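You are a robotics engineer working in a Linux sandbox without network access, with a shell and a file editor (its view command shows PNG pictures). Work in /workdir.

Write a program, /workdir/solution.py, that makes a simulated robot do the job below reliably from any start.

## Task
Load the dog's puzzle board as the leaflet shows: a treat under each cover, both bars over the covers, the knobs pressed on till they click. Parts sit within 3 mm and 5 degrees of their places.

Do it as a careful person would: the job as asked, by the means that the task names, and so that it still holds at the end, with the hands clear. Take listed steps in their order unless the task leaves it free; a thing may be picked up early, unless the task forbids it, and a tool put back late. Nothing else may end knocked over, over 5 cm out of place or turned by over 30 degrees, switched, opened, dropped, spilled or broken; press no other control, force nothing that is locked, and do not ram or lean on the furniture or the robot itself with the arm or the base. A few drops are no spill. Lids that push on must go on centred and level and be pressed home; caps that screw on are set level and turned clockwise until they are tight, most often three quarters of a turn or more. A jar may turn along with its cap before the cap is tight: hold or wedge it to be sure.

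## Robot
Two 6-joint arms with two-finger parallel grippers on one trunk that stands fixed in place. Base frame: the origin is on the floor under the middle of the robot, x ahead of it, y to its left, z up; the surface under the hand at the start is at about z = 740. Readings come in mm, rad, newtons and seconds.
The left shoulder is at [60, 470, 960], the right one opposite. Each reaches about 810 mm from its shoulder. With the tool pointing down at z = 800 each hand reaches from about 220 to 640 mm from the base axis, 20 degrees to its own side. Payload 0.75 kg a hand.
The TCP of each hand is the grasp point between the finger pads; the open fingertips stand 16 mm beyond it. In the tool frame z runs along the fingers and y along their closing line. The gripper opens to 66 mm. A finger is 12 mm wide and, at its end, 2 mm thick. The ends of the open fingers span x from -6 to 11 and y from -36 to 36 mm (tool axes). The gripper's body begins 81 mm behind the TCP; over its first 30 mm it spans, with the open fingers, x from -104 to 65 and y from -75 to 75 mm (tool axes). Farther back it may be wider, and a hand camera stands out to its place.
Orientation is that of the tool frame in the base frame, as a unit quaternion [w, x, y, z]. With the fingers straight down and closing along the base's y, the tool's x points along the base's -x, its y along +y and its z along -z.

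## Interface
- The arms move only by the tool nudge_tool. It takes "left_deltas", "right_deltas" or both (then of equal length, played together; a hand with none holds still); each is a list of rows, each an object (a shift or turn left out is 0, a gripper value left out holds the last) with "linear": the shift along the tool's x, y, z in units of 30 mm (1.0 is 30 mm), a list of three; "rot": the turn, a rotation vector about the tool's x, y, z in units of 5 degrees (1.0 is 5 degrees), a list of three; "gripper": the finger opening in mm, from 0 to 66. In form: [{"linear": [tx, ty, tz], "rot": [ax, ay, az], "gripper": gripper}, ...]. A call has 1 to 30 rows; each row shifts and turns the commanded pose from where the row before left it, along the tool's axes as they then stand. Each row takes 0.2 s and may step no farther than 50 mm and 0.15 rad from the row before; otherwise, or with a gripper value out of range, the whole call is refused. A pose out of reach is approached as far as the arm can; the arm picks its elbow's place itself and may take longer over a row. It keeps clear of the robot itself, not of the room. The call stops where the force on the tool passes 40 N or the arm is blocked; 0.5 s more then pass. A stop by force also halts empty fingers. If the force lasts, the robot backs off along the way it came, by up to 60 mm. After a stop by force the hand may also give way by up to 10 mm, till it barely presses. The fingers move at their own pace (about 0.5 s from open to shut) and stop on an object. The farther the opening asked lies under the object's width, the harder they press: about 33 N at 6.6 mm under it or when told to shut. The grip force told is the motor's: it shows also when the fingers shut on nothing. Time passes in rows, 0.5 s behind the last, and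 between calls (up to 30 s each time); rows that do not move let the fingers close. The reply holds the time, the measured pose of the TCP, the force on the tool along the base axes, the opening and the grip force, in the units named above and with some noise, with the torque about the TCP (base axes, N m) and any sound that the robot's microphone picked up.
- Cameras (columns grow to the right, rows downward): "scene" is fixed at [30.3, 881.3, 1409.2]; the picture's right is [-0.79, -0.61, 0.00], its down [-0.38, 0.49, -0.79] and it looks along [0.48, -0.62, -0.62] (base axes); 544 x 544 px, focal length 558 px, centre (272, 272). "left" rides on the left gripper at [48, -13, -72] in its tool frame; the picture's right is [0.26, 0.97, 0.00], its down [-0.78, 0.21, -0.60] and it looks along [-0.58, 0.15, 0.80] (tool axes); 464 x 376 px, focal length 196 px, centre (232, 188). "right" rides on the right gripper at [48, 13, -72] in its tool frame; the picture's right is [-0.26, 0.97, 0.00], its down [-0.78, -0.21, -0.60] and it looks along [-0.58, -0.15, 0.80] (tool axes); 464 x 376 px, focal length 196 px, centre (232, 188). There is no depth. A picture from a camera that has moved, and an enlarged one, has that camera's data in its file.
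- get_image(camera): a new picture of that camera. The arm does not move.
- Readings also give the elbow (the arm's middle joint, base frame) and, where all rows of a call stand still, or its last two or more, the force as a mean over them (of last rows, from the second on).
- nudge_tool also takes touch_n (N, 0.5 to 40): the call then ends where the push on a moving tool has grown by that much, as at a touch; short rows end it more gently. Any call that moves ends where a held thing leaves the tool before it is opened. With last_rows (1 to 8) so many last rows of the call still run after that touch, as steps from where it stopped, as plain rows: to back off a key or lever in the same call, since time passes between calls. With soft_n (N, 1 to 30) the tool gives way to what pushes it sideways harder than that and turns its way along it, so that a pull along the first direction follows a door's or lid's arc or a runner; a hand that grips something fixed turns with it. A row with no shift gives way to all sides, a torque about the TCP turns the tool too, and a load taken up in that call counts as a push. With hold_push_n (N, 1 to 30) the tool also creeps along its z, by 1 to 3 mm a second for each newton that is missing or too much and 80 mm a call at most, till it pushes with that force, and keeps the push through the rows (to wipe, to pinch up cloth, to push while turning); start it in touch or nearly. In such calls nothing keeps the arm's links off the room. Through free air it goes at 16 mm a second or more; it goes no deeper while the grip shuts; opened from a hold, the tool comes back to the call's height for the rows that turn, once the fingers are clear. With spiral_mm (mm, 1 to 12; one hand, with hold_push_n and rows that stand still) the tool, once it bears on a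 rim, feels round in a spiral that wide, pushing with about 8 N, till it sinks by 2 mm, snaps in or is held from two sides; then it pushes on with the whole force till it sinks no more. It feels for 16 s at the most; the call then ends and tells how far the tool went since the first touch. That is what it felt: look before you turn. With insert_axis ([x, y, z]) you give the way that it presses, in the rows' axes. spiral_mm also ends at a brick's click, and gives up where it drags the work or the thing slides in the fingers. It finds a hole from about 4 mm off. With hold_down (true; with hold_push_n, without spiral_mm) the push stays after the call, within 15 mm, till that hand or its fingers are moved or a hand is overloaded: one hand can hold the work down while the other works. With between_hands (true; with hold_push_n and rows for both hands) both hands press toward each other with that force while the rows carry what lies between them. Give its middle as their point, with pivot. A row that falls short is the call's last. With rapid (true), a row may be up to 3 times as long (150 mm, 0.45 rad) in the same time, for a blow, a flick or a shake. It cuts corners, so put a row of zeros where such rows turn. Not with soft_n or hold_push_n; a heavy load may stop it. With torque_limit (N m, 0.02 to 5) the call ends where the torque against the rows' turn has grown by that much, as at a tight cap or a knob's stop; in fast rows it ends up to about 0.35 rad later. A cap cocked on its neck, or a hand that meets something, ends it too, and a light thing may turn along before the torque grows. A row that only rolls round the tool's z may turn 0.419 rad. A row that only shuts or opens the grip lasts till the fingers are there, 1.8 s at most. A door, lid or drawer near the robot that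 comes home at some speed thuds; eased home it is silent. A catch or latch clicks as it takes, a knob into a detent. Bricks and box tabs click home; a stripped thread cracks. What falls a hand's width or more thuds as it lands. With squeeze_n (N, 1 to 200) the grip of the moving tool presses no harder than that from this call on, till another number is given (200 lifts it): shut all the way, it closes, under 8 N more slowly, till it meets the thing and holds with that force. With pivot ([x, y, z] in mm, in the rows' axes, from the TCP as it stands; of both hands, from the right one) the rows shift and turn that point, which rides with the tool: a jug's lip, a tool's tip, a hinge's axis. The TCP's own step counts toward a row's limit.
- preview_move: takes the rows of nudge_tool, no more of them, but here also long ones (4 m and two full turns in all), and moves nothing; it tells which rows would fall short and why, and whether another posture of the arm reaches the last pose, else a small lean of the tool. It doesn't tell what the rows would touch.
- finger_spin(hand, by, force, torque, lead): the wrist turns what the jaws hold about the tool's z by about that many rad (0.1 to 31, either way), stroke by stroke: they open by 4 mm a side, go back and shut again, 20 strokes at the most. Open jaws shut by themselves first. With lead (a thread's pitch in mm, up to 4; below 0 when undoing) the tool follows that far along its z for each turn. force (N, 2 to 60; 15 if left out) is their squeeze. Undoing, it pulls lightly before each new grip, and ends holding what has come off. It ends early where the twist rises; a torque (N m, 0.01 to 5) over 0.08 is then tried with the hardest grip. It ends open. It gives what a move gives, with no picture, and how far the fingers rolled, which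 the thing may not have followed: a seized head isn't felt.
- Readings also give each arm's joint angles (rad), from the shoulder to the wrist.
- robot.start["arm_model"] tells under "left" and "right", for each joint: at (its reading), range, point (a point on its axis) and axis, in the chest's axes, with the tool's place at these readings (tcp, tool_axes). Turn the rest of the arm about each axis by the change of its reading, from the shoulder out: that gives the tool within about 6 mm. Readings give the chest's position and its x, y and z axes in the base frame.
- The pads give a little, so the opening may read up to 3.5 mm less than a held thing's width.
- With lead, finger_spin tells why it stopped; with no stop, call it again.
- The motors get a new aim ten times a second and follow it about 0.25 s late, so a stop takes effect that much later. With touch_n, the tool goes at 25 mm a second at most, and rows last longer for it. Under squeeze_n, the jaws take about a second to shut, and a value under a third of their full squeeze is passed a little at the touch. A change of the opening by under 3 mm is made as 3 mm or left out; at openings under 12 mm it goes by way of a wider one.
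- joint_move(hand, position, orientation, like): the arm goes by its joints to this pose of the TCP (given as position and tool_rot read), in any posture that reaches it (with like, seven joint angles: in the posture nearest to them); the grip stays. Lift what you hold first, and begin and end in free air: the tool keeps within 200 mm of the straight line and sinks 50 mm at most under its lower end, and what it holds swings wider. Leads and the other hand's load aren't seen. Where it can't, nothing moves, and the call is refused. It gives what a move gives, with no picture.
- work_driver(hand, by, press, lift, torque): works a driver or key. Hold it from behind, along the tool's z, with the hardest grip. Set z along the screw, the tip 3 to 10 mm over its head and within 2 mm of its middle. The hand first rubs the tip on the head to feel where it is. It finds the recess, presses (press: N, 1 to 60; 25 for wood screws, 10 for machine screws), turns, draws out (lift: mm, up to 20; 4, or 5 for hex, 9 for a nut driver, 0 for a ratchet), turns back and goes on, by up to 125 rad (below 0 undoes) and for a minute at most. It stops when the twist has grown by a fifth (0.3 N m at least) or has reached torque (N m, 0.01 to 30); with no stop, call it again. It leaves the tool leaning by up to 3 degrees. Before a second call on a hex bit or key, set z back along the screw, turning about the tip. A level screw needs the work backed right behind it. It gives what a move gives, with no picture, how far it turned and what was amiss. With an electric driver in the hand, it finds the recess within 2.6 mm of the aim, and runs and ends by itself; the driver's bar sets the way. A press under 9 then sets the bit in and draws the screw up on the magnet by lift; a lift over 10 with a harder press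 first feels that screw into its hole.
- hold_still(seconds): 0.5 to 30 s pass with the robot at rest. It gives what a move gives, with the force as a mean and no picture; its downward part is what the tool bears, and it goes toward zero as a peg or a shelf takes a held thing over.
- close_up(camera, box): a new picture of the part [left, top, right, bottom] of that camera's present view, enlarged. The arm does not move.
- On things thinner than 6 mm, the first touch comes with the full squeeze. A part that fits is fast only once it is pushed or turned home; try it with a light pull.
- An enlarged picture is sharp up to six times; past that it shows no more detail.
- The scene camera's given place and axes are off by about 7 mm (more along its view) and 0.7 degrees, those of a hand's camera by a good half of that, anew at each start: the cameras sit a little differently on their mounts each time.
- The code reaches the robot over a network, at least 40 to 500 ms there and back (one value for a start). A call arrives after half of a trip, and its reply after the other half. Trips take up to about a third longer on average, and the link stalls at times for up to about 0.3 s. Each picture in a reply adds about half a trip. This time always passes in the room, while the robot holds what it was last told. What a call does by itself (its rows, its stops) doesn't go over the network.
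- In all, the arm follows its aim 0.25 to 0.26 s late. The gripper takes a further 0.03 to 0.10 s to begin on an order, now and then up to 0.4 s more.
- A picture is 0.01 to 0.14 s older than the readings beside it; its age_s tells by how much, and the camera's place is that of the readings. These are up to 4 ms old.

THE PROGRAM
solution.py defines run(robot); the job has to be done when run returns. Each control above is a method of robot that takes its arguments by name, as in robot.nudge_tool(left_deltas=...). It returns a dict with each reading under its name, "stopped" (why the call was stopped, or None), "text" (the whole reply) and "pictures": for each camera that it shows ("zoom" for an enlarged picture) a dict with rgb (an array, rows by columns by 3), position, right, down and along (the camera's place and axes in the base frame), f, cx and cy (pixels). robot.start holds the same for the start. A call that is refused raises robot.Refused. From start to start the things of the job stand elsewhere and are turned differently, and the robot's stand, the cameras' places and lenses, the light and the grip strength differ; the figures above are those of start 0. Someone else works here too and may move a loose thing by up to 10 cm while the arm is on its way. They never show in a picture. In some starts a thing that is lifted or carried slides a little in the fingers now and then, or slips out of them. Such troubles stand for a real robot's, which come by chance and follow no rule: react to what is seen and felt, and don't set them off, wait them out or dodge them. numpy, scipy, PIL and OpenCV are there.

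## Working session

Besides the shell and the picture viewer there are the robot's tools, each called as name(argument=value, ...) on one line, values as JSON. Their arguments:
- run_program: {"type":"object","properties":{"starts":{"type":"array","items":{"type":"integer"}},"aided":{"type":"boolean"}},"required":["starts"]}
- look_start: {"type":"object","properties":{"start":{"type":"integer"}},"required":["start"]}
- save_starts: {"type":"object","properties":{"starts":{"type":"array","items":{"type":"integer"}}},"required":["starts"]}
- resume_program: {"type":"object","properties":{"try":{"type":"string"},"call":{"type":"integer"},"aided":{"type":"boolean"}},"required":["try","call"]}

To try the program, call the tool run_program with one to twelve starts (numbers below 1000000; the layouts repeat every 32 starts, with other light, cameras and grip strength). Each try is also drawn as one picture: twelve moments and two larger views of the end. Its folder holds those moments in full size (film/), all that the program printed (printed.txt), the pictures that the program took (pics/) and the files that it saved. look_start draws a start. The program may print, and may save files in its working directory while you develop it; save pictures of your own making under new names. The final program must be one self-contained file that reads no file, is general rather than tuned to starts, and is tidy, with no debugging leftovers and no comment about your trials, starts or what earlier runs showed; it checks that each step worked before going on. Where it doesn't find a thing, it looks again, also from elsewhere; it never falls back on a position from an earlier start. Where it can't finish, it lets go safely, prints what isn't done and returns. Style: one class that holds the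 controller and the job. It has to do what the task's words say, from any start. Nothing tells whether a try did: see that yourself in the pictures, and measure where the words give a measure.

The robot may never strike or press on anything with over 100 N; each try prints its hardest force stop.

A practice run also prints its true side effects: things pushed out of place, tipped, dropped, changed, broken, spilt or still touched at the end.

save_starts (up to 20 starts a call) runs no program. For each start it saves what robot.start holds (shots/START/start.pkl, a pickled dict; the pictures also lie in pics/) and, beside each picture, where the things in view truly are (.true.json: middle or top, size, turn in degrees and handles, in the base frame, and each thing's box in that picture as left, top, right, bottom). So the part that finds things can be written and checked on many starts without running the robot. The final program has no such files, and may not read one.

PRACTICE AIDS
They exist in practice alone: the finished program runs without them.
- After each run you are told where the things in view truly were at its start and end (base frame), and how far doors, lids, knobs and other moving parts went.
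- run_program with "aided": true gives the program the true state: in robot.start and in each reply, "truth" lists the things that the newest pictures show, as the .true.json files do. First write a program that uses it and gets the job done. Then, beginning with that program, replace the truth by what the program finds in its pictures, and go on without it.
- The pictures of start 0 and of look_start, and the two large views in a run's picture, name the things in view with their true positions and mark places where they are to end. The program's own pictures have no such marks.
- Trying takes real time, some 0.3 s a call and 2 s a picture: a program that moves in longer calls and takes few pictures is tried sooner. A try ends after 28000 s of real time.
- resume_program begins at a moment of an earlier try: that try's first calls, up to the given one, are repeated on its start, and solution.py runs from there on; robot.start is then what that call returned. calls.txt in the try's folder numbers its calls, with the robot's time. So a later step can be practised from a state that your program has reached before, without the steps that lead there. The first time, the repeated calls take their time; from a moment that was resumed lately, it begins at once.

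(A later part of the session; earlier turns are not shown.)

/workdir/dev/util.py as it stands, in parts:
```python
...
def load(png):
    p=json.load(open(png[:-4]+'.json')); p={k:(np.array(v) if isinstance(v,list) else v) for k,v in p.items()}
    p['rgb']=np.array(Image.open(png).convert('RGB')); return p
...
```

```bash
cd /workdir && for r in 36 5 6 9 3; do echo == $r; grep -E "APPROACH treat|refit treat|gauge.*treat|letgo treat|WELL|SETDOWN treat" runs/022_start$r/log.txt | cut -c1-150; done | head -250
```

```text
== 36
[79] APPROACH treat right at [ 496.4 -467.3  744.9] 6 tilt 0 lean 0 gap 39 t 218.5
   [82] refit treat True score 1.00 share 1.35 n1 moved [ 0.6 -0.4  0.3  0.0  0.1  0.9] z 3.0
   [84] refit treat True score 1.00 share 1.35 n1 moved [ 0.2  0.3  0.5 -0.0  0.1  0.0] z 3.5
   [90] gauge  treat 1.00 [ 0.3  0.0  0.2 -0.1  0.8  0.8] 0.97 [-0.4  0.2  0.9 -0.1  9.5 -0.4]
   [92] gauge  treat 0.94 [ 0.1  0.0  0.1 -0.2  0.3  0.1] 0.93 [ 0.7  0.2  0.4 -0.1 -3.9 -0.3]
   [94] gauge  treat 0.56 [ 0.0  0.0  0.0 -0.1  0.0  0.3] 0.52 [-0.3  0.1  0.7 -0.1 -2.1 -0.1]
   letgo treat [ 0.4 -1.1  3.5  0.1  0.1 -0.1]
   [110] WELL [-46.0  46.0] score 0.97 share 0.97 [ 0.8 -0.8  0.6 -0.0  0.0  2.9]
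[110] APPROACH treat right at [ 453.0 -416.7  745.1] 9 tilt 0 lean 0 gap 39 t 261.6
   [113] refit treat True score 1.00 share 1.35 n1 moved [-0.1  0.7  0.3 -0.0  0.1 -7.2] z 3.3
   [115] refit treat True score 1.00 share 1.35 n1 moved [-0.4  0.0  0.4 -0.1  0.1  0.2] z 3.7
   [120] gauge  treat 0.75 [-0.1  0.0 -0.0 -0.0 -0.4 -0.6] 0.78 [-1.8  0.1  2.0  0.0  4.6 -1.0]
   [122] gauge  treat 0.69 [-0.1  0.0 -0.1 -0.1 -0.3  0.2] 0.89 [-3.0  0.2  4.0 -0.1  5.5 -0.2]
   [124] gauge  treat 0.66 [-0.1  0.0 -0.1 -0.1 -0.3 -0.3] 0.69 [-1.3  0.2  1.0 -0.2  4.9  0.4]
   letgo treat [ 0.3 -0.5  2.9  0.2  0.1 -0.3]
   [133] WELL [-30.0 -46.0] score 0.98 share 0.98 [ 2.0  0.0  0.8 -0.0  0.0 -0.5]
[133] APPROACH treat right at [ 499.4 -419.4  745.1] -6 tilt 0 lean 0 gap 39 t 294.7
   [136] refit treat True score 1.00 share 1.35 n1 moved [ 0.8  0.1  0.5  0.3  0.1 -1.8] z 3.5
   [138] refit treat True score 1.00 share 1.35 n1 moved [-0.3  0.3  0.7  0.0  0.1 -0.1] z 4.2
   [143] gauge  treat 1.00 [-0.1  0.0 -0.1 -0.0 -0.3 -0.4] 1.00 [ 0.3  0.1 -0.8 -0.0 -1.1 -0.6]
   [145] gauge  treat 0.81 [-0.1  0.0 -0.0 -0.0 -0.2 -0.3] 0.96 [-0.5  0.1  0.5 -0.0  1.0 -0.9]
   [147] gauge  treat 0.67 [-0.1 -0.0 -0.1  0.0 -0.3 -0.3] 0.63 [ 0.0  0.0 -0.9 -0.0  0.9  0.0]
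   letgo treat [-0.3 -0.5  4.6  0.3  0.0  0.1]
   [161] WELL [-106.0  -46.0] score 0.98 share 0.98 [ 0.9 -0.1  1.0  0.0  0.0 -1.3]
[161] APPROACH treat right at [ 448.6 -464.1  744.9] 11 tilt 0 lean 0 gap 39 t 332.6
   [164] refit treat True score 1.00 share 1.35 n1 moved [ 0.9 -0.7  0.2  0.1  0.0  0.9] z 2.9
   [166] refit treat True score 1.00 share 1.35 n1 moved [-0.1  0.8  0.5 -0.0  0.1 -0.6] z 3.4
   [172] gauge  treat 1.00 [-0.2  0.0 -0.1 -0.1 -0.4 -0.3] 1.00 [-1.9  0.1  1.6 -0.1  7.3 -0.1]
   [174] gauge  treat 0.75 [-0.0  0.0  0.0 -0.2  0.0  0.7] 0.83 [ 0.2  0.2  0.7 -0.1 -5.0 -0.3]
   [176] gauge  treat 0.42 [-0.2  0.0 -0.1 -0.1 -0.4 -0.2] 0.33 [  6.4  -0.1 -11.3   0.0  14.3  -0.3]
   letgo treat [ 0.4 -0.3  2.1  0.2 -0.2 -0.2]
   [188] WELL [30.0 46.0] score 0.95 share 0.95 [ 2.0 -0.1  0.5 -0.0  0.0 -1.0]
[188] APPROACH treat right at [ 403.7 -412.9  745.1] 4 tilt 0 lean 15 gap 39 t 369.7
   [191] refit treat True score 1.00 share 1.35 n1 moved [ 1.2 -0.0  0.4 -0.1 -0.0  0.7] z 3.4
   [193] refit treat True score 1.00 share 1.35 n1 moved [-0.1 -0.7  0.3  0.1 -0.2 -2.2] z 3.7
   [199] gauge SLID treat 0.68 [ 0.1  0.0  0.1 -0.1  0.3  0.4] 0.90 [  3.2   0.2  -0.6  -0.1 -14.8  -0.8]
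[199] SETDOWN treat
[213] APPROACH treat right at [ 462.8 -351.3  744.8] -16 tilt 0 lean 15 gap 39 t 412.6
   [216] refit treat True score 0.96 share 1.31 n1 moved [ 0.1 -2.0 -0.1 -0.0  0.0 -2.9] z 2.6
   [218] refit treat True score 0.98 share 1.32 n1 moved [-0.1 -1.0  0.1  0.0 -0.3 -1.6] z 2.7
   [224] gauge  treat 0.56 [-0.1 -0.0 -0.0  0.0 -0.2 -0.5] 0.57 [-0.2  0.0  0.4  0.0 -2.8 -0.7]
   [226] gauge  treat 0.61 [ 0.0  0.0  0.0 -0.0  0.0 -0.4] 0.76 [-1.7  0.2  1.5 -0.0  7.6 -2.9]
   [228] gauge  treat 0.79 [-0.1  0.0 -0.0 -0.1 -0.1 -0.1] 0.76 [-0.8  0.2  1.9 -0.1 -4.3 -0.1]
   letgo treat [-0.9 -0.4  5.7  0.1  0.1  0.1]
   [241] WELL [ 46.0 -46.0] score 1.00 share 1.00 [ 4.5  0.6  1.0  0.0  0.1 -2.7]
[241] APPROACH treat right at [ 400.6 -461.0  745.1] -16 tilt 0 lean 15 gap 39 t 459.4
   [244] refit treat True score 1.00 share 1.35 n1 moved [ 1.0  0.6  0.4 -0.1 -0.0  0.2] z 3.3
   [246] refit treat True score 1.00 share 1.35 n1 moved [-0.4 -0.6  0.4  0.1 -0.2 -0.9] z 3.7
   [252] gauge SLID treat 0.85 [-0.1  0.0 -0.0 -0.1 -0.1  0.0] 0.95 [  2.0   0.2  -1.3  -0.1 -15.4   0.3]
[252] SETDOWN treat
[267] APPROACH treat right at [ 393.2 -207.3  744.9] 46 tilt 0 lean 15 gap 39 t 501.5
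   [271] refit treat True score 0.99 share 1.34 n1 moved [ 0.0 -2.0  0.0 -0.1 -0.1 -1.6] z 2.8
   [273] refit treat True score 0.93 share 1.26 n1 moved [-0.3 -0.8 -0.1  0.0 -0.1 -0.9] z 2.6
   [278] gauge  treat 0.74 [ 0.3  0.0  0.2 -0.1  0.4  1.3] 0.80 [-0.0  0.3  0.6 -0.1  7.8  2.3]
   [280] gauge  treat 0.81 [ 0.1  0.0  0.1 -0.1  0.1  0.3] 0.89 [-1.0  0.1  2.7 -0.0 -2.3 -0.4]
   [282] gauge  treat 0.84 [ 0.1  0.0  0.1 -0.1  0.1  0.3] 0.79 [-0.2  0.1  1.6 -0.1 -2.3  1.2]
   letgo treat [ 0.5  0.8  4.8 -0.1  0.2 -0.3]
   [296] WELL [106.0  46.0] score 0.95 share 0.95 [ 3.5  0.6  1.4 -0.1  0.1  0.2]
== 5
[78] APPROACH treat right at [ 598.3 -433.1  744.2] 38 tilt 0 lean 0 gap 39 t 239.2
   [81] refit treat True score 0.98 share 1.32 n1 moved [-0.0 -0.2  0.6  0.1  0.1  1.4] z 4.1
   [83] refit treat True score 1.00 share 1.35 n1 moved [-0.1  0.2  0.8  0.0  0.1 -0.2] z 4.9
   [89] gauge SLID treat 0.63 [ 0.1 -0.0  0.1  0.0  0.3  0.4] 0.78 [  2.2   0.1 -10.4   0.2  25.7  -0.6]
[89] SETDOWN treat
[103] APPROACH treat right at [ 623.6 -473.7  744.2] 19 tilt 0 lean 5 gap 39 t 289.3
   [106] refit treat True score 1.00 share 1.35 n1 moved [-0.3 -0.4  0.5  0.0  0.1  1.5] z 4.1
   [108] refit treat True score 1.00 share 1.35 n1 moved [-0.2  0.2  0.4 -0.0  0.1 -0.8] z 4.5
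   [114] gauge  treat 0.97 [ 0.2 -0.0  0.0  0.1  0.7 -0.4] 0.94 [ 1.3  0.0 -1.3 -0.0 -2.1  0.1]
   [117] gauge  treat 0.94 [ 0.1 -0.0  0.0  0.1  0.3  0.0] 0.91 [ 0.7  0.0 -0.7 -0.0 -1.3  0.3]
   [119] gauge  treat 0.70 [ 0.0 -0.0 -0.0  0.1  0.1  0.4] 0.69 [ 1.1  0.0 -2.2 -0.0  1.4  0.5]
   letgo treat [-0.9  0.3  3.9 -0.5  0.7  0.1]
   [129] WELL [-30.0 -46.0] score 0.94 share 0.94 [ 0.6  0.1  0.2  0.0 -0.1 -0.0]
[129] APPROACH treat right at [ 483.3 -384.9  743.3] -7 tilt 0 lean 0 gap 39 t 344.2
   [132] refit treat True score 1.00 share 1.35 n1 moved [ 0.1 -1.4 -0.4  0.0 -0.1 -0.7] z 2.3
   [134] refit treat True score 0.99 share 1.34 n1 moved [-0.0  0.2 -0.3 -0.0 -0.1 -0.3] z 1.9
   [141] gauge  treat 0.97 [-0.0  0.0  0.0 -0.1 -0.2  0.6] 1.00 [-0.6 -0.0  1.3  0.0  0.0  0.1]
   [143] gauge  treat 0.89 [ 0.1 -0.0  0.0  0.1  0.2  0.1] 0.86 [ 0.7 -0.2 -0.3  0.1 -3.4  0.4]
   [145] gauge  treat 0.83 [ 0.1 -0.0 -0.0  0.2  0.3 -0.7] 0.83 [ 0.5 -0.0 -0.9  0.0  0.4 -0.3]
   letgo treat [ 0.5 -0.5  4.5 -0.1  0.2 -0.0]
   [154] WELL [ 46.0 -46.0] score 0.97 share 0.97 [-0.3  0.3  0.6  0.0 -0.0 -0.4]
[154] APPROACH treat right at [ 639.0 -407.7  744.1] 34 tilt 0 lean 10 gap 39 t 386.4
   [157] refit treat True score 1.00 share 1.35 n1 moved [-0.4 -0.4  0.7  0.1  0.1  3.1] z 4.1
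   [159] refit treat True score 1.00 share 1.35 n1 moved [-0.1  0.1  0.5 -0.2  0.1 -0.7] z 4.6
   [164] gauge  treat 1.00 [ 0.1 -0.0 -0.0  0.1  0.1 -1.1] 1.00 [ 0.7  0.1 -1.9 -0.1  3.0  0.0]
   [166] gauge  treat 1.00 [ 0.0 -0.0 -0.0  0.0 -0.0 -0.2] 1.00 [ 0.3  0.0 -0.9 -0.0  2.0  0.3]
   [168] gauge  treat 0.56 [-0.1 -0.0 -0.1  0.1 -0.3 -0.4] 0.56 [ 0.1 -0.1 -0.6  0.0 -1.8  0.1]
   letgo treat [ 0.7 -0.4  4.7 -0.6  0.1 -0.2]
   [178] WELL [30.0 46.0] score 1.00 share 1.00 [-1.2  0.6  0.8  0.0 -0.1 -0.0]
[178] APPROACH treat right at [ 664.3 -449.1  743.7] -36 tilt 0 lean 10 gap 39 t 428.2
   [181] refit treat True score 1.00 share 1.35 n1 moved [-0.6  0.5  1.0 -0.0  0.1 -6.6] z 4.0
   [183] refit treat True score 1.00 share 1.35 n1 moved [-0.4  0.1  0.7 -0.0  0.0  0.6] z 4.7
   [189] gauge  treat 1.00 [ 0.1 -0.0  0.0  0.0  0.2 -0.4] 1.00 [ 1.1 -0.0 -1.6  0.0  1.5 -0.1]
   [191] gauge  treat 1.00 [ 0.0 -0.0 -0.0  0.0  0.1 -0.4] 1.00 [ 0.5  0.0 -0.7  0.0 -2.8 -0.7]
   [193] gauge  treat 0.61 [-0.1 -0.0 -0.0 -0.0  0.0  0.5] 0.59 [ 0.5  0.0 -1.1 -0.1 -2.4  1.6]
   letgo treat [0.6 0.7 5.9 0.2 0.9 0.7]
   [207] WELL [106.0  46.0] score 1.00 share 1.00 [-2.8  0.4  0.5 -0.0 -0.1 -0.4]
[207] APPROACH treat right at [ 679.1 -382.0  743.8] 26 tilt 0 lean 15 gap 39 t 475.9
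   [210] refit treat True score 1.00 share 1.35 n1 moved [ 0.6 -0.9  0.8  0.2  0.1  2.6] z 4.0
   [212] refit treat True score 1.00 share 1.35 n1 moved [-0.7  0.0  0.6 -0.1 -0.0 -1.5] z 4.6
   [217] gauge  treat 1.00 [ 0.1 -0.0  0.0  0.2  0.3 -1.3] 0.98 [ 0.5  0.0 -0.9  0.0  0.9 -0.1]
   [219] gauge  treat 0.91 [ 0.0 -0.0 -0.0  0.1  0.2 -0.5] 0.91 [ 0.1 -0.0 -0.6  0.1  2.7 -0.1]
   [221] gauge  treat 0.73 [-0.1 -0.0 -0.1  0.1 -0.2 -0.4] 0.72 [ 0.6 -0.1 -1.4  0.0 -5.9 -0.5]
   letgo treat [ 0.2 -0.4  2.9  0.1 -0.1 -0.2]
   [229] WELL [-46.0  46.0] score 1.00 share 1.00 [-1.2  0.9  0.6  0.1 -0.0 -1.3]
[229] APPROACH treat right at [ 704.6 -423.9  744.0] 42 tilt 0 lean 25 gap 39 t 514.7
   [232] refit treat True score 1.00 share 1.35 n1 moved [ 0.3 -0.2  0.7 -0.0  0.0 -0.1] z 4.1
   [234] refit treat True score 1.00 share 1.45 n1 moved [-0.4  0.3  0.7 -0.2  0.0 -0.8] z 4.8
   [241] gauge SLID treat 0.80 [ 0.2 -0.0  0.1  0.0  0.6  1.4] 1.00 [ 1.5 -0.0 -0.7 -0.0 -4.4 -0.5]
   [244] gauge  treat 1.00 [-0.1 -0.0 -0.0 -0.0 -0.1  0.3] 1.00 [-0.4 -0.0  0.7 -0.0 -1.7  0.4]
   [246] gauge  treat 0.85 [ 0.0 -0.0 -0.0  0.0 -0.1  0.3] 0.85 [ 0.5  0.0 -0.8 -0.0 -0.1 -0.1]
   letgo treat [ 0.1  1.3 10.6  0.3  0.7  0.3]
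   [262] WELL [-106.0  -46.0] score 0.97 share 0.97 [-4.4 -0.7  1.0  0.0 -0.2 -1.9]
== 6
[106] APPROACH treat right at [ 571.3 -328.2  743.9] 61 tilt 0 lean 5 gap 39 t 263.2
   [110] refit treat True score 1.00 share 1.35 n1 moved [-2.5  2.0  0.7  0.1  0.1  1.3] z 4.1
   [112] refit treat True score 1.00 share 1.35 n1 moved [-0.7  0.1  0.7  0.0  0.1 -1.0] z 4.8
   [117] gauge  treat 1.00 [-0.2  0.0 -0.1 -0.0 -0.6 -0.4] 1.00 [-0.4  0.1 -1.4 -0.1  4.8 -0.4]
   [119] gauge  treat 1.00 [-0.1  0.0 -0.1 -0.0 -0.3  0.3] 1.00 [ 0.4  0.1 -1.2 -0.0 -1.3  0.6]
   [121] gauge  treat 0.89 [-0.1  0.0 -0.0 -0.1 -0.2  0.6] 0.89 [-0.4  0.2 -1.2 -0.2  7.8  0.8]
   letgo treat [1.1 0.4 4.4 0.2 0.1 0.0]
   [129] WELL [ 46.0 -46.0] score 0.81 share 0.81 [-0.6  1.9  0.5  0.0  0.0 -0.5]
[129] APPROACH treat right at [ 616.6 -343.2  744.2] -2 tilt 0 lean 15 gap 39 t 302.9
   [132] refit treat True score 1.00 share 1.35 n1 moved [-2.7 -0.1  0.8  0.1  0.1 -0.0] z 4.6
   [134] refit treat True score 1.00 share 1.35 n1 moved [-1.1  0.1  0.8 -0.1 -0.0  0.1] z 5.3
   [141] gauge  treat 1.00 [ 0.0  0.0 -0.0  0.0  0.0 -0.4] 1.00 [ 1.2  0.1 -1.6 -0.1 -2.5 -0.7]
   [143] gauge  treat 0.97 [ 0.1  0.0 -0.0 -0.0  0.1 -0.2] 0.84 [ 1.1  0.0 -1.8  0.0  1.9 -0.8]
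   [145] gauge  treat 0.94 [ 0.0  0.0 -0.0 -0.0  0.0 -0.2] 0.97 [ 0.8  0.1 -0.9 -0.1 -3.1 -0.1]
   letgo treat [ 0.2  0.1  5.4 -0.4 -0.3 -0.3]
   [155] WELL [-30.0 -46.0] score 0.92 share 0.92 [-0.9  2.5 -0.1 -0.2 -0.0 -2.3]
[155] APPROACH treat right at [ 657.9 -357.2  743.2] -0 tilt 0 lean 20 gap 39 t 342.5
   [158] refit treat True score 1.00 share 1.35 n1 moved [ 1.8 -0.1  1.2  0.1  0.0 -6.1] z 3.9
   [160] refit treat True score 0.89 share 1.29 n1 moved [-0.4 -0.0  0.9 -0.0  0.0 -1.1] z 4.8
   [166] gauge SLID treat 0.82 [ 0.2  0.0  0.1 -0.0  0.3  0.5] 0.97 [ 1.7  0.2 -1.9 -0.1 -2.2  1.0]
   [168] gauge  treat 0.97 [ 0.0  0.0  0.0 -0.0 -0.1 -0.2] 0.98 [ 0.1  0.1  0.1 -0.0 -2.9 -0.3]
   [170] gauge  treat 0.97 [ 0.0  0.0  0.0  0.0 -0.0 -0.9] 0.97 [ 0.1 -0.0  0.0  0.0 -1.6 -1.2]
   letgo treat [ 0.2  0.1  6.1  0.3  0.3 -0.0]
   [178] WELL [106.0  46.0] score 0.94 share 0.94 [-0.2  1.2  0.5 -0.2 -0.0 -1.3]
[178] APPROACH treat right at [ 626.9 -300.4  743.7] -6 tilt 0 lean 25 gap 39 t 380.3
   [181] refit treat True score 1.00 share 1.35 n1 moved [ 0.3  3.1  1.3  0.0  0.0 -6.1] z 4.5
   [183] refit treat True score 1.00 share 1.40 n1 moved [-0.9  0.0  0.7 -0.3 -0.0 -2.3] z 5.1
   [190] gauge  treat 0.72 [ 0.0 -0.0 -0.0  0.0  0.0  0.8] 0.77 [ 0.1  0.0  0.9 -0.0 -6.4  1.0]
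   [192] gauge  treat 1.00 [ 0.2  0.0  0.1  0.0  0.7 -0.8] 1.00 [-0.2  0.1  1.2  0.0  1.7 -0.8]
   [194] gauge  treat 0.94 [ 0.3 -0.0  0.2  0.0  0.8  0.6] 0.92 [ 0.9  0.0 -0.1  0.0 -1.2  0.6]
   letgo treat [-0.3 -0.3  5.1 -0.4 -0.3 -0.2]
   [205] WELL [30.0 46.0] score 0.97 share 0.97 [ 0.0  1.9  0.3 -0.3 -0.1  1.8]
[205] APPROACH treat right at [ 675.4 -312.3  743.8] -23 tilt 0 lean 30 gap 39 t 420.4
   [208] refit treat True score 0.98 share 1.32 n1 moved [-2.5  0.2  1.0  0.2 -0.0  1.1] z 4.3
   [210] refit treat True score 0.98 share 1.47 n1 moved [-1.6 -0.2  0.8 -0.2  0.1 -1.9] z 5.1
   [215] gauge  treat 1.00 [-0.1  0.0 -0.0 -0.0 -0.4 -0.3] 0.98 [ 0.0 -0.0  0.6  0.0 -5.5 -1.3]
   [217] gauge  treat 0.87 [-0.1  0.0 -0.0 -0.1 -0.2 -0.1] 0.95 [-0.4  0.1  1.7 -0.1 -6.6  1.0]
   [219] gauge  treat 0.92 [-0.0  0.0  0.0 -0.1 -0.0 -0.2] 0.98 [-0.3  0.1  1.1 -0.0 -3.2 -0.6]
   letgo treat [1.0 0.3 7.4 0.5 0.3 0.0]
   [229] WELL [-106.0  -46.0] score 0.89 share 0.89 [-0.4  4.2  0.8 -0.3 -0.1 -2.0]
[229] APPROACH treat right at [ 585.2 -283.0  743.6] -10 tilt 0 lean 5 gap 39 t 460.1
   [232] refit treat True score 1.00 share 1.35 n1 moved [-2.6 -1.1  0.7 -0.0  0.2  1.2] z 3.9
   [234] refit treat True score 0.99 share 1.34 n1 moved [-0.5  0.1  1.0  0.1  0.0 -1.1] z 4.8
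   [240] gauge  treat 1.00 [ 0.0  0.0 -0.0  0.0  0.1 -0.8] 1.00 [ 1.2  0.1 -2.1 -0.0 -0.2 -0.8]
[240] SETDOWN treat
[256] APPROACH treat left at [223.9  39.1 742.7] 26 tilt 0 lean 5 gap 39 t 510.9
   [260] refit treat True score 0.94 share 1.27 n1 moved [-1.8 -0.6  0.5 -0.2  0.1 -4.4] z 2.7
   [262] refit treat True score 0.99 share 1.34 n1 moved [-0.2 -0.4  0.2 -0.1  0.1  0.4] z 3.0
   [268] gauge  treat 1.00 [-0.2 -0.0 -0.0  0.1 -0.8 -0.2] 1.00 [-1.0  0.0  1.1 -0.0  0.7 -0.1]
   [270] gauge  treat 0.81 [ 0.0 -0.0  0.0  0.2  0.0 -0.2] 0.82 [-1.2 -0.0  1.6  0.0  3.8  0.1]
   [272] gauge  treat 0.75 [ 0.0 -0.0  0.0  0.0  0.2  0.0] 0.74 [-0.1 -0.1 -0.2  0.0  2.0  0.2]
   letgo treat [0.0 0.3 3.6 0.7 0.5 0.2]
   [279] WELL [-46.0  46.0] score 0.85 share 0.85 [-0.9  1.5  0.4 -0.0  0.0  1.2]
== 9
[111] APPROACH treat right at [ 507.3 -472.5  744.0] -6 tilt 0 lean 0 gap 39 t 287.5
   [114] refit treat True score 1.00 share 1.35 n1 moved [-0.9  0.4  0.7  0.2  0.1 -0.2] z 3.8
   [116] refit treat True score 1.00 share 1.35 n1 moved [-0.1  0.2  0.9  0.1  0.1  0.8] z 4.7
   [121] gauge SLID treat 0.78 [-0.1  0.0 -0.0 -0.2 -0.2  0.6] 1.00 [-0.6  0.3  0.6 -0.3  1.2  0.7]
   [123] gauge  treat 0.83 [-0.1  0.0 -0.0 -0.2 -0.3  0.4] 0.84 [-1.5  0.2  0.8 -0.1  7.6 -0.1]
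   [125] gauge  treat 0.78 [-0.1  0.0 -0.0 -0.3 -0.2  1.4] 0.74 [-0.9  0.2  0.4 -0.2  3.5  1.1]
   letgo treat [ 0.7 -0.6  3.2  0.4  0.2 -0.2]
   [135] WELL [-106.0  -46.0] score 1.00 share 1.00 [ 0.1  2.2  0.0 -0.2 -0.0  3.3]
[135] APPROACH treat right at [ 502.9 -424.7  744.0] 11 tilt 0 lean 0 gap 39 t 336.2
   [138] refit treat True score 1.00 share 1.35 n1 moved [-0.9  0.6  0.9  0.2  0.1  2.0] z 4.0
   [140] refit treat True score 0.99 share 1.34 n1 moved [-0.4  0.3  1.0  0.1  0.1 -0.7] z 5.0
   [145] gauge SLID treat 0.69 [ 0.1  0.0  0.0 -0.1  0.2 -0.4] 0.86 [-0.6  0.2  3.9 -0.2 -8.7 -0.3]
   [147] gauge  treat 0.83 [ 0.0  0.0 -0.0 -0.1  0.2 -1.1] 1.00 [ 0.2  0.2 -2.0 -0.2  3.2 -2.2]
   [149] gauge SLID treat 0.69 [ 0.0  0.0  0.0 -0.1  0.3 -0.6] 0.93 [ 2.2  0.1 -3.8 -0.2 -3.1 -1.0]
   letgo treat [-0.6  0.4  6.0 -0.0  0.6  0.5]
   [158] WELL [-30.0 -46.0] score 0.79 share 0.71 [-0.5 -0.7  0.8  0.1 -0.0 -3.5]
   [161] WELL [-30.0 -46.0] score 1.00 share 1.00 [-0.8 -0.4  0.4  0.0  0.0 -3.7]
[165] APPROACH treat right at [ 550.8 -420.5  744.1] 9 tilt 0 lean 5 gap 39 t 385.4
   [168] refit treat True score 1.00 share 1.35 n1 moved [-1.1  0.9  0.8  0.2  0.1  2.1] z 4.0
   [170] refit treat True score 1.00 share 1.35 n1 moved [-0.4  0.4  1.0  0.0  0.1 -0.9] z 5.0
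   [175] gauge  treat 0.74 [ 0.0  0.0  0.0 -0.3  0.1  1.5] 0.78 [-1.5  0.2  4.5 -0.1 -0.0  0.2]
   [177] gauge SLID treat 0.72 [-0.0  0.0 -0.0 -0.2 -0.1  0.4] 0.95 [-3.3  0.3  3.5 -0.2 11.2  1.1]
   [179] gauge  treat 0.95 [ 0.1  0.0 -0.0  0.0  0.2 -0.3] 0.95 [ 1.8  0.2 -2.0 -0.2 -4.2 -0.5]
   letgo treat [ 0.1 -0.9  6.2  0.4  0.2 -0.0]
   [187] WELL [ 46.0 -46.0] score 0.89 share 0.89 [ 1.6  1.4 -0.2 -0.2  0.1  9.1]
[187] APPROACH treat right at [ 597.0 -415.5  744.5] 1 tilt 0 lean 10 gap 39 t 421.1
   [190] refit treat True score 0.96 share 1.31 n1 moved [ 0.5  0.3  0.8  0.1  0.1 -0.3] z 4.5
   [192] refit treat True score 1.00 share 1.35 n1 moved [-0.9  0.3  0.9 -0.0 -0.0 -0.4] z 5.4
   [197] gauge  treat 0.83 [-0.2  0.0 -0.1 -0.0 -0.3 -0.5] 0.86 [-0.7  0.1 -0.2  0.0  4.8 -0.8]
   [199] gauge  treat 0.80 [ 0.1  0.0  0.0 -0.1  0.2  0.3] 0.83 [-1.0  0.2  1.3 -0.0  8.2 -0.3]
   [201] gauge  treat 0.37 [ 0.0  0.0  0.0 -0.1  0.0  0.3] 0.54 [-2.3  0.1  3.1 -0.1  2.7  0.3]
   letgo treat [-0.1 -0.5  5.1  0.4  0.4 -0.0]
   [212] WELL [-46.0  46.0] score 1.00 share 1.00 [ 0.0  2.5  0.6 -0.1 -0.1  0.5]
[212] APPROACH treat right at [ 601.1 -463.4  744.4] 14 tilt 0 lean 15 gap 39 t 459.4
   [215] refit treat True score 1.00 share 1.35 n1 moved [0.8 0.1 0.9 0.0 0.1 2.0] z 4.5
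   [217] refit treat True score 1.00 share 1.45 n1 moved [-0.6  0.2  1.1 -0.1  0.1 -1.3] z 5.6
   [222] gauge SLID treat 0.76 [ 0.0  0.0  0.0 -0.3 -0.0  1.9] 1.00 [-2.2  0.4  3.1 -0.4  6.6  1.2]
   [224] gauge  treat 0.67 [-0.0 -0.0 -0.0  0.1 -0.0 -0.9] 0.72 [-0.2  0.2 -2.5 -0.0  6.6 -0.9]
   [226] gauge  treat 0.87 [ 0.0  0.0 -0.0 -0.0  0.1 -0.1] 0.81 [ 0.4  0.2 -2.2 -0.1  2.8 -0.4]
   letgo treat [-0.4  0.7  5.1  0.6 -0.1  0.2]
   [234] WELL [30.0 46.0] score 0.92 share 0.92 [-0.8  1.1  0.6 -0.2 -0.1 -0.2]
[234] APPROACH treat right at [ 555.4 -468.6  744.0] 107 tilt 0 lean 25 gap 39 t 496.3
   [237] refit treat True score 1.00 share 1.35 n1 moved [ 1.0  0.2  1.2 -0.2 -0.0  3.8] z 4.3
   [239] refit treat True score 0.86 share 1.21 n2 moved [ 0.7  0.2  1.3 -0.1  0.0 -0.8] z 5.5
   [244] gauge  treat 0.67 [ 0.2  0.0  0.1 -0.2  0.5  3.4] 0.74 [ 0.1  0.4  1.9 -0.2 -1.2  1.5]
[244] SETDOWN treat
[259] APPROACH treat right at [ 350.9 -138.7  743.6] -18 tilt 0 lean 25 gap 39 t 547.8
   [262] refit treat True score 1.00 share 1.35 n1 moved [-1.2  0.9 -0.1 -0.2 -0.0 -3.2] z 2.7
   [264] refit treat True score 1.00 share 1.40 n1 moved [-0.7 -0.0 -0.4 -0.2 -0.0 -1.1] z 2.3
   [270] gauge SLID treat 0.64 [-0.1  0.0 -0.0 -0.3 -0.5  3.3] 0.78 [-2.7  0.0  7.1 -0.0 -6.1  2.6]
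[270] SETDOWN treat
[283] APPROACH treat left at [ 303.4 -146.5  743.3] 75 tilt 0 lean 30 gap 39 t 600.1
   [288] refit treat True score 0.98 share 1.32 n1 moved [ 3.4  2.0  0.2 -0.2  0.0 -2.3] z 2.6
   [290] refit treat True score 0.92 share 1.37 n1 moved [ 2.3  0.1 -0.2 -0.3  0.0  3.0] z 2.5
   [296] gauge  treat 0.96 [ 0.2 -0.0  0.1  0.0  0.4 -0.2] 0.93 [ 0.5  0.1  0.7 -0.0  3.6 -0.4]
[296] SETDOWN treat
[311] APPROACH treat left at [473.0 304.9 743.4] 51 tilt 0 lean 10 gap 39 t 669.1
   [314] refit treat True score 0.96 share 1.31 n1 moved [-0.3 -0.1 -0.2  0.2  0.1 -1.6] z 2.4
   [316] refit treat True score 0.89 share 1.21 n1 moved [-0.6 -0.5  0.3  0.0 -0.0 -0.9] z 2.6
   [321] gauge  treat 1.00 [ 0.3 -0.0  0.2  0.1  0.6 -0.2] 0.98 [ 0.4 -0.1  0.7  0.0  0.4  0.0]
   [323] gauge  treat 0.95 [ 0.1 -0.0  0.1  0.1  0.3 -0.3] 0.93 [-0.0 -0.0  0.6  0.0  0.5  0.1]
   [325] gauge  treat 0.95 [ 0.1 -0.0  0.1  0.0  0.4  0.0] 0.95 [ 0.3  0.0 -0.3 -0.0  4.1  0.0]
   letgo treat [ 0.5 -0.2  5.3  0.1  0.4  0.1]
   [332] WELL [106.0  46.0] score 0.95 share 0.95 [ 2.6 -0.5  0.6 -0.0  0.1 -0.3]
== 3
[108] APPROACH treat right at [ 510.6 -352.3  743.7] 2 tilt 0 lean 0 gap 39 t 287.1
   [112] refit treat True score 1.00 share 1.35 n1 moved [0.4 0.7 0.3 0.1 0.1 1.1] z 3.5
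   [114] refit treat True score 1.00 share 1.35 n1 moved [-0.5 -0.1  0.7  0.0  0.1  0.2] z 4.2
   [119] gauge  treat 0.74 [-0.1 -0.0 -0.1  0.0 -0.3  0.2] 0.74 [ 0.0 -0.0 -0.9 -0.0  0.6 -0.3]
   [121] gauge  treat 0.81 [-0.1  0.0 -0.0 -0.1 -0.2  0.0] 0.81 [-0.2  0.1 -0.2 -0.0  0.9  0.2]
   [123] gauge  treat 0.55 [-0.1  0.0 -0.1 -0.0 -0.2 -0.2] 0.52 [-0.4  0.1 -0.6 -0.0  1.6  0.3]
   letgo treat [-0.2  0.2  4.2  0.4  0.1 -0.1]
   [134] WELL [ 46.0 -46.0] score 0.98 share 0.98 [-1.4 -0.5  0.5  0.0 -0.1  1.5]
[134] APPROACH treat right at [ 558.1 -362.1  743.5] -1 tilt 0 lean 5 gap 39 t 334.8
   [137] refit treat True score 1.00 share 1.35 n1 moved [-0.6 -0.6  0.6 -0.1  0.1 -0.9] z 3.7
   [139] refit treat True score 1.00 share 1.35 n1 moved [-0.3  0.1  0.7 -0.1  0.1 -0.1] z 4.4
   [145] gauge  treat 1.00 [-0.1 -0.0 -0.1  0.0 -0.1 -0.7] 1.00 [ 0.8  0.0 -1.4 -0.0 -3.1 -0.7]
   [147] gauge  treat 0.93 [-0.0  0.0 -0.0 -0.0 -0.1  0.1] 0.97 [ 0.0  0.0  0.2 -0.0 -1.5  0.0]
   [149] gauge  treat 1.00 [ 0.0 -0.0 -0.0  0.0  0.1 -0.6] 0.97 [ 1.5  0.0 -1.8 -0.0 -5.2 -0.2]
   letgo treat [ 0.0 -0.2  5.4  0.0  0.7 -0.1]
   [158] WELL [106.0  46.0] score 1.00 share 1.00 [ 0.1 -0.2  0.3 -0.1 -0.1 -0.0]
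[158] APPROACH treat right at [ 521.3 -303.9  743.4] -5 tilt 0 lean 10 gap 39 t 376.1
```

```bash
cd /workdir && cat dev/resume.py && python3 - <<'E'
import json
T=json.load(open('shots/0/pics/000_scene.true.json')) if __import__('os').path.exists('shots/0/pics/000_scene.true.json') else None
import glob
print(glob.glob('shots/0/*')+glob.glob('shots/0/pics/*'))
for f in glob.glob('shots/0/**/*scene*.true.json',recursive=True):
    T=json.load(open(f))
    T=T['things'] if isinstance(T,dict) else T
    for t in T:
        print(t)
E
cat dev/k2.py; python3 dev/k2.py 022_start36:218,224,226,228,241,273,278,280,282,296
```

```text
import sys,pickle,zlib,base64
# usage: resume.py RUN n  (the last mark at or before n) | resume.py none
if sys.argv[1]=='none': open('dev/state.py','w').write('\nRESUME=None\n'); sys.exit()
L=pickle.load(open(f'runs/{sys.argv[1]}/log.pkl','rb'))
n,S=[m for m in L['marks'] if m[0]<=int(sys.argv[2])][-1]
model=pickle.load(open('shots/0/start.pkl','rb'))['arm_model']
open('dev/state.py','w').write('\nRESUME=%r\n'%base64.b64encode(zlib.compress(pickle.dumps((n,S,model)))).decode()); print('resume at call',n)
['shots/0/start.pkl', 'shots/0/pics', 'shots/0/pics/000_scene.png', 'shots/0/pics/000_left.json', 'shots/0/pics/000_left.png', 'shots/0/pics/000_scene.json', 'shots/0/pics/000_scene.true.json', 'shots/0/pics/000_right.true.json', 'shots/0/pics/000_right.png', 'shots/0/pics/000_left.true.json', 'shots/0/pics/000_right.json']
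{'name': 'puzzle board', 'centre': [469.0, 145.0, 775.0], 'size': [300.0, 190.0, 70.0], 'yaw': -33.0, 'tilt': 0, 'foot_top_z': [740.0, 810.0], 'box': [256, 200, 411, 328]}
{'name': 'dog treat', 'centre': [437.0, -296.0, 752.0], 'size': [17.0, 17.0, 17.0], 'yaw': -51.0, 'tilt': 0, 'foot_top_z': [744.0, 761.0], 'box': [436, 171, 445, 180]}
{'name': 'dog treat', 'centre': [463.0, -337.0, 752.0], 'size': [17.0, 17.0, 17.0], 'yaw': -70.0, 'tilt': 0, 'foot_top_z': [744.0, 761.0], 'box': [433, 162, 441, 171]}
{'name': 'dog treat', 'centre': [478.0, -271.0, 752.0], 'size': [17.0, 17.0, 17.0], 'yaw': -54.0, 'tilt': 0, 'foot_top_z': [744.0, 761.0], 'box': [415, 170, 424, 179]}
{'name': 'dog treat', 'centre': [503.0, -311.0, 752.0], 'size': [17.0, 17.0, 17.0], 'yaw': -43.0, 'tilt': 0, 'foot_top_z': [744.0, 761.0], 'box': [413, 161, 422, 170]}
{'name': 'dog treat', 'centre': [518.0, -245.0, 752.0], 'size': [17.0, 17.0, 17.0], 'yaw': -63.0, 'tilt': 0, 'foot_top_z': [744.0, 761.0], 'box': [395, 170, 403, 179]}
{'name': 'dog treat', 'centre': [544.0, -286.0, 752.0], 'size': [17.0, 17.0, 17.0], 'yaw': -48.0, 'tilt': 0, 'foot_top_z': [744.0, 761.0], 'box': [393, 160, 402, 169]}
{'name': 'round cover', 'centre': [653.0, 558.0, 759.0], 'size': [52.0, 52.0, 38.0], 'yaw': 33.0, 'tilt': 0, 'foot_top_z': [740.0, 778.0], 'box': [75, 331, 109, 361]}
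{'name': 'square cover', 'centre': [771.0, 435.0, 759.0], 'size': [47.0, 47.0, 38.0], 'yaw': 139.0, 'tilt': 0, 'foot_top_z': [740.0, 778.0], 'box': [91, 265, 119, 292]}
{'name': 'triangle cover', 'centre': [664.0, 383.0, 759.0], 'size': [61.0, 53.0, 38.0], 'yaw': 167.0, 'tilt': 0, 'foot_top_z': [740.0, 778.0], 'box': [146, 275, 180, 304]}
{'name': 'hexagon cover', 'centre': [504.0, 640.0, 759.0], 'size': [59.0, 51.0, 38.0], 'yaw': -110.0, 'tilt': 0, 'foot_top_z': [740.0, 778.0], 'box': [92, 408, 134, 448]}
{'name': 'oval cover', 'centre': [349.0, 434.0, 759.0], 'size': [62.0, 42.0, 38.0], 'yaw': -105.0, 'tilt': 0, 'foot_top_z': [740.0, 778.0], 'box': [270, 371, 307, 404]}
{'name': 'pentagon cover', 'centre': [451.0, 376.0, 759.0], 'size': [56.0, 53.0, 38.0], 'yaw': 173.0, 'tilt': 0, 'foot_top_z': [740.0, 778.0], 'box': [240, 321, 274, 353]}
{'name': 'lock bar', 'centre': [570.0, -80.0, 747.0], 'size': [270.0, 32.0, 14.0], 'yaw': 10.0, 'tilt': 0, 'foot_top_z': [740.0, 754.0], 'box': [288, 179, 404, 219]}
{'name': 'lock bar', 'centre': [533.0, -158.0, 747.0], 'size': [270.0, 32.0, 14.0], 'yaw': -177.0, 'tilt': 0, 'foot_top_z': [740.0, 754.0], 'box': [322, 168, 433, 212]}
{'name': 'lock knob', 'centre': [520.0, 368.0, 753.0], 'size': [30.0, 30.0, 26.0], 'yaw': -47.0, 'tilt': 0, 'foot_top_z': [740.0, 766.0], 'box': [222, 305, 240, 326]}
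exec(open('dev/replay.py').read())
ims=[]
for a in sys.argv[1:]:
    run,ns=a.split(':'); d,L=restore(run); P=[d.board]+d.parts
    for n in map(int,ns.split(',')):
        v=getview(d,n); k,g,p,_,sc=next(f for f in v.fits if f[0])
        im=overlay(v,P[k].kind,g,scr(d,sc),3); c=np.int32(pixels(v,carry(g,[0,0,8]))*3)
        im=im[max(c[1]-220,0):c[1]+180,c[0]-230:c[0]+230].copy(); cv2.putText(im,f'{run[4:]} {n}',(4,16),0,.55,(255,255,255),2); ims.append(im)
mont(ims,'tmp/a.png',4)Traceback (most recent call last):
  File "/workdir/dev/k2.py", line 6, in <module>
    v=getview(d,n); k,g,p,_,sc=next(f for f in v.fits if f[0])
                               ~~~~^^^^^^^^^^^^^^^^^^^^^^^^^^^
StopIteration
```

```bash
cd /workdir && python3 dev/k2.py 022_start36:218,224,226,228,273,278,280,282 022_start34:107,109,111,184
```

```text
(no output)
```

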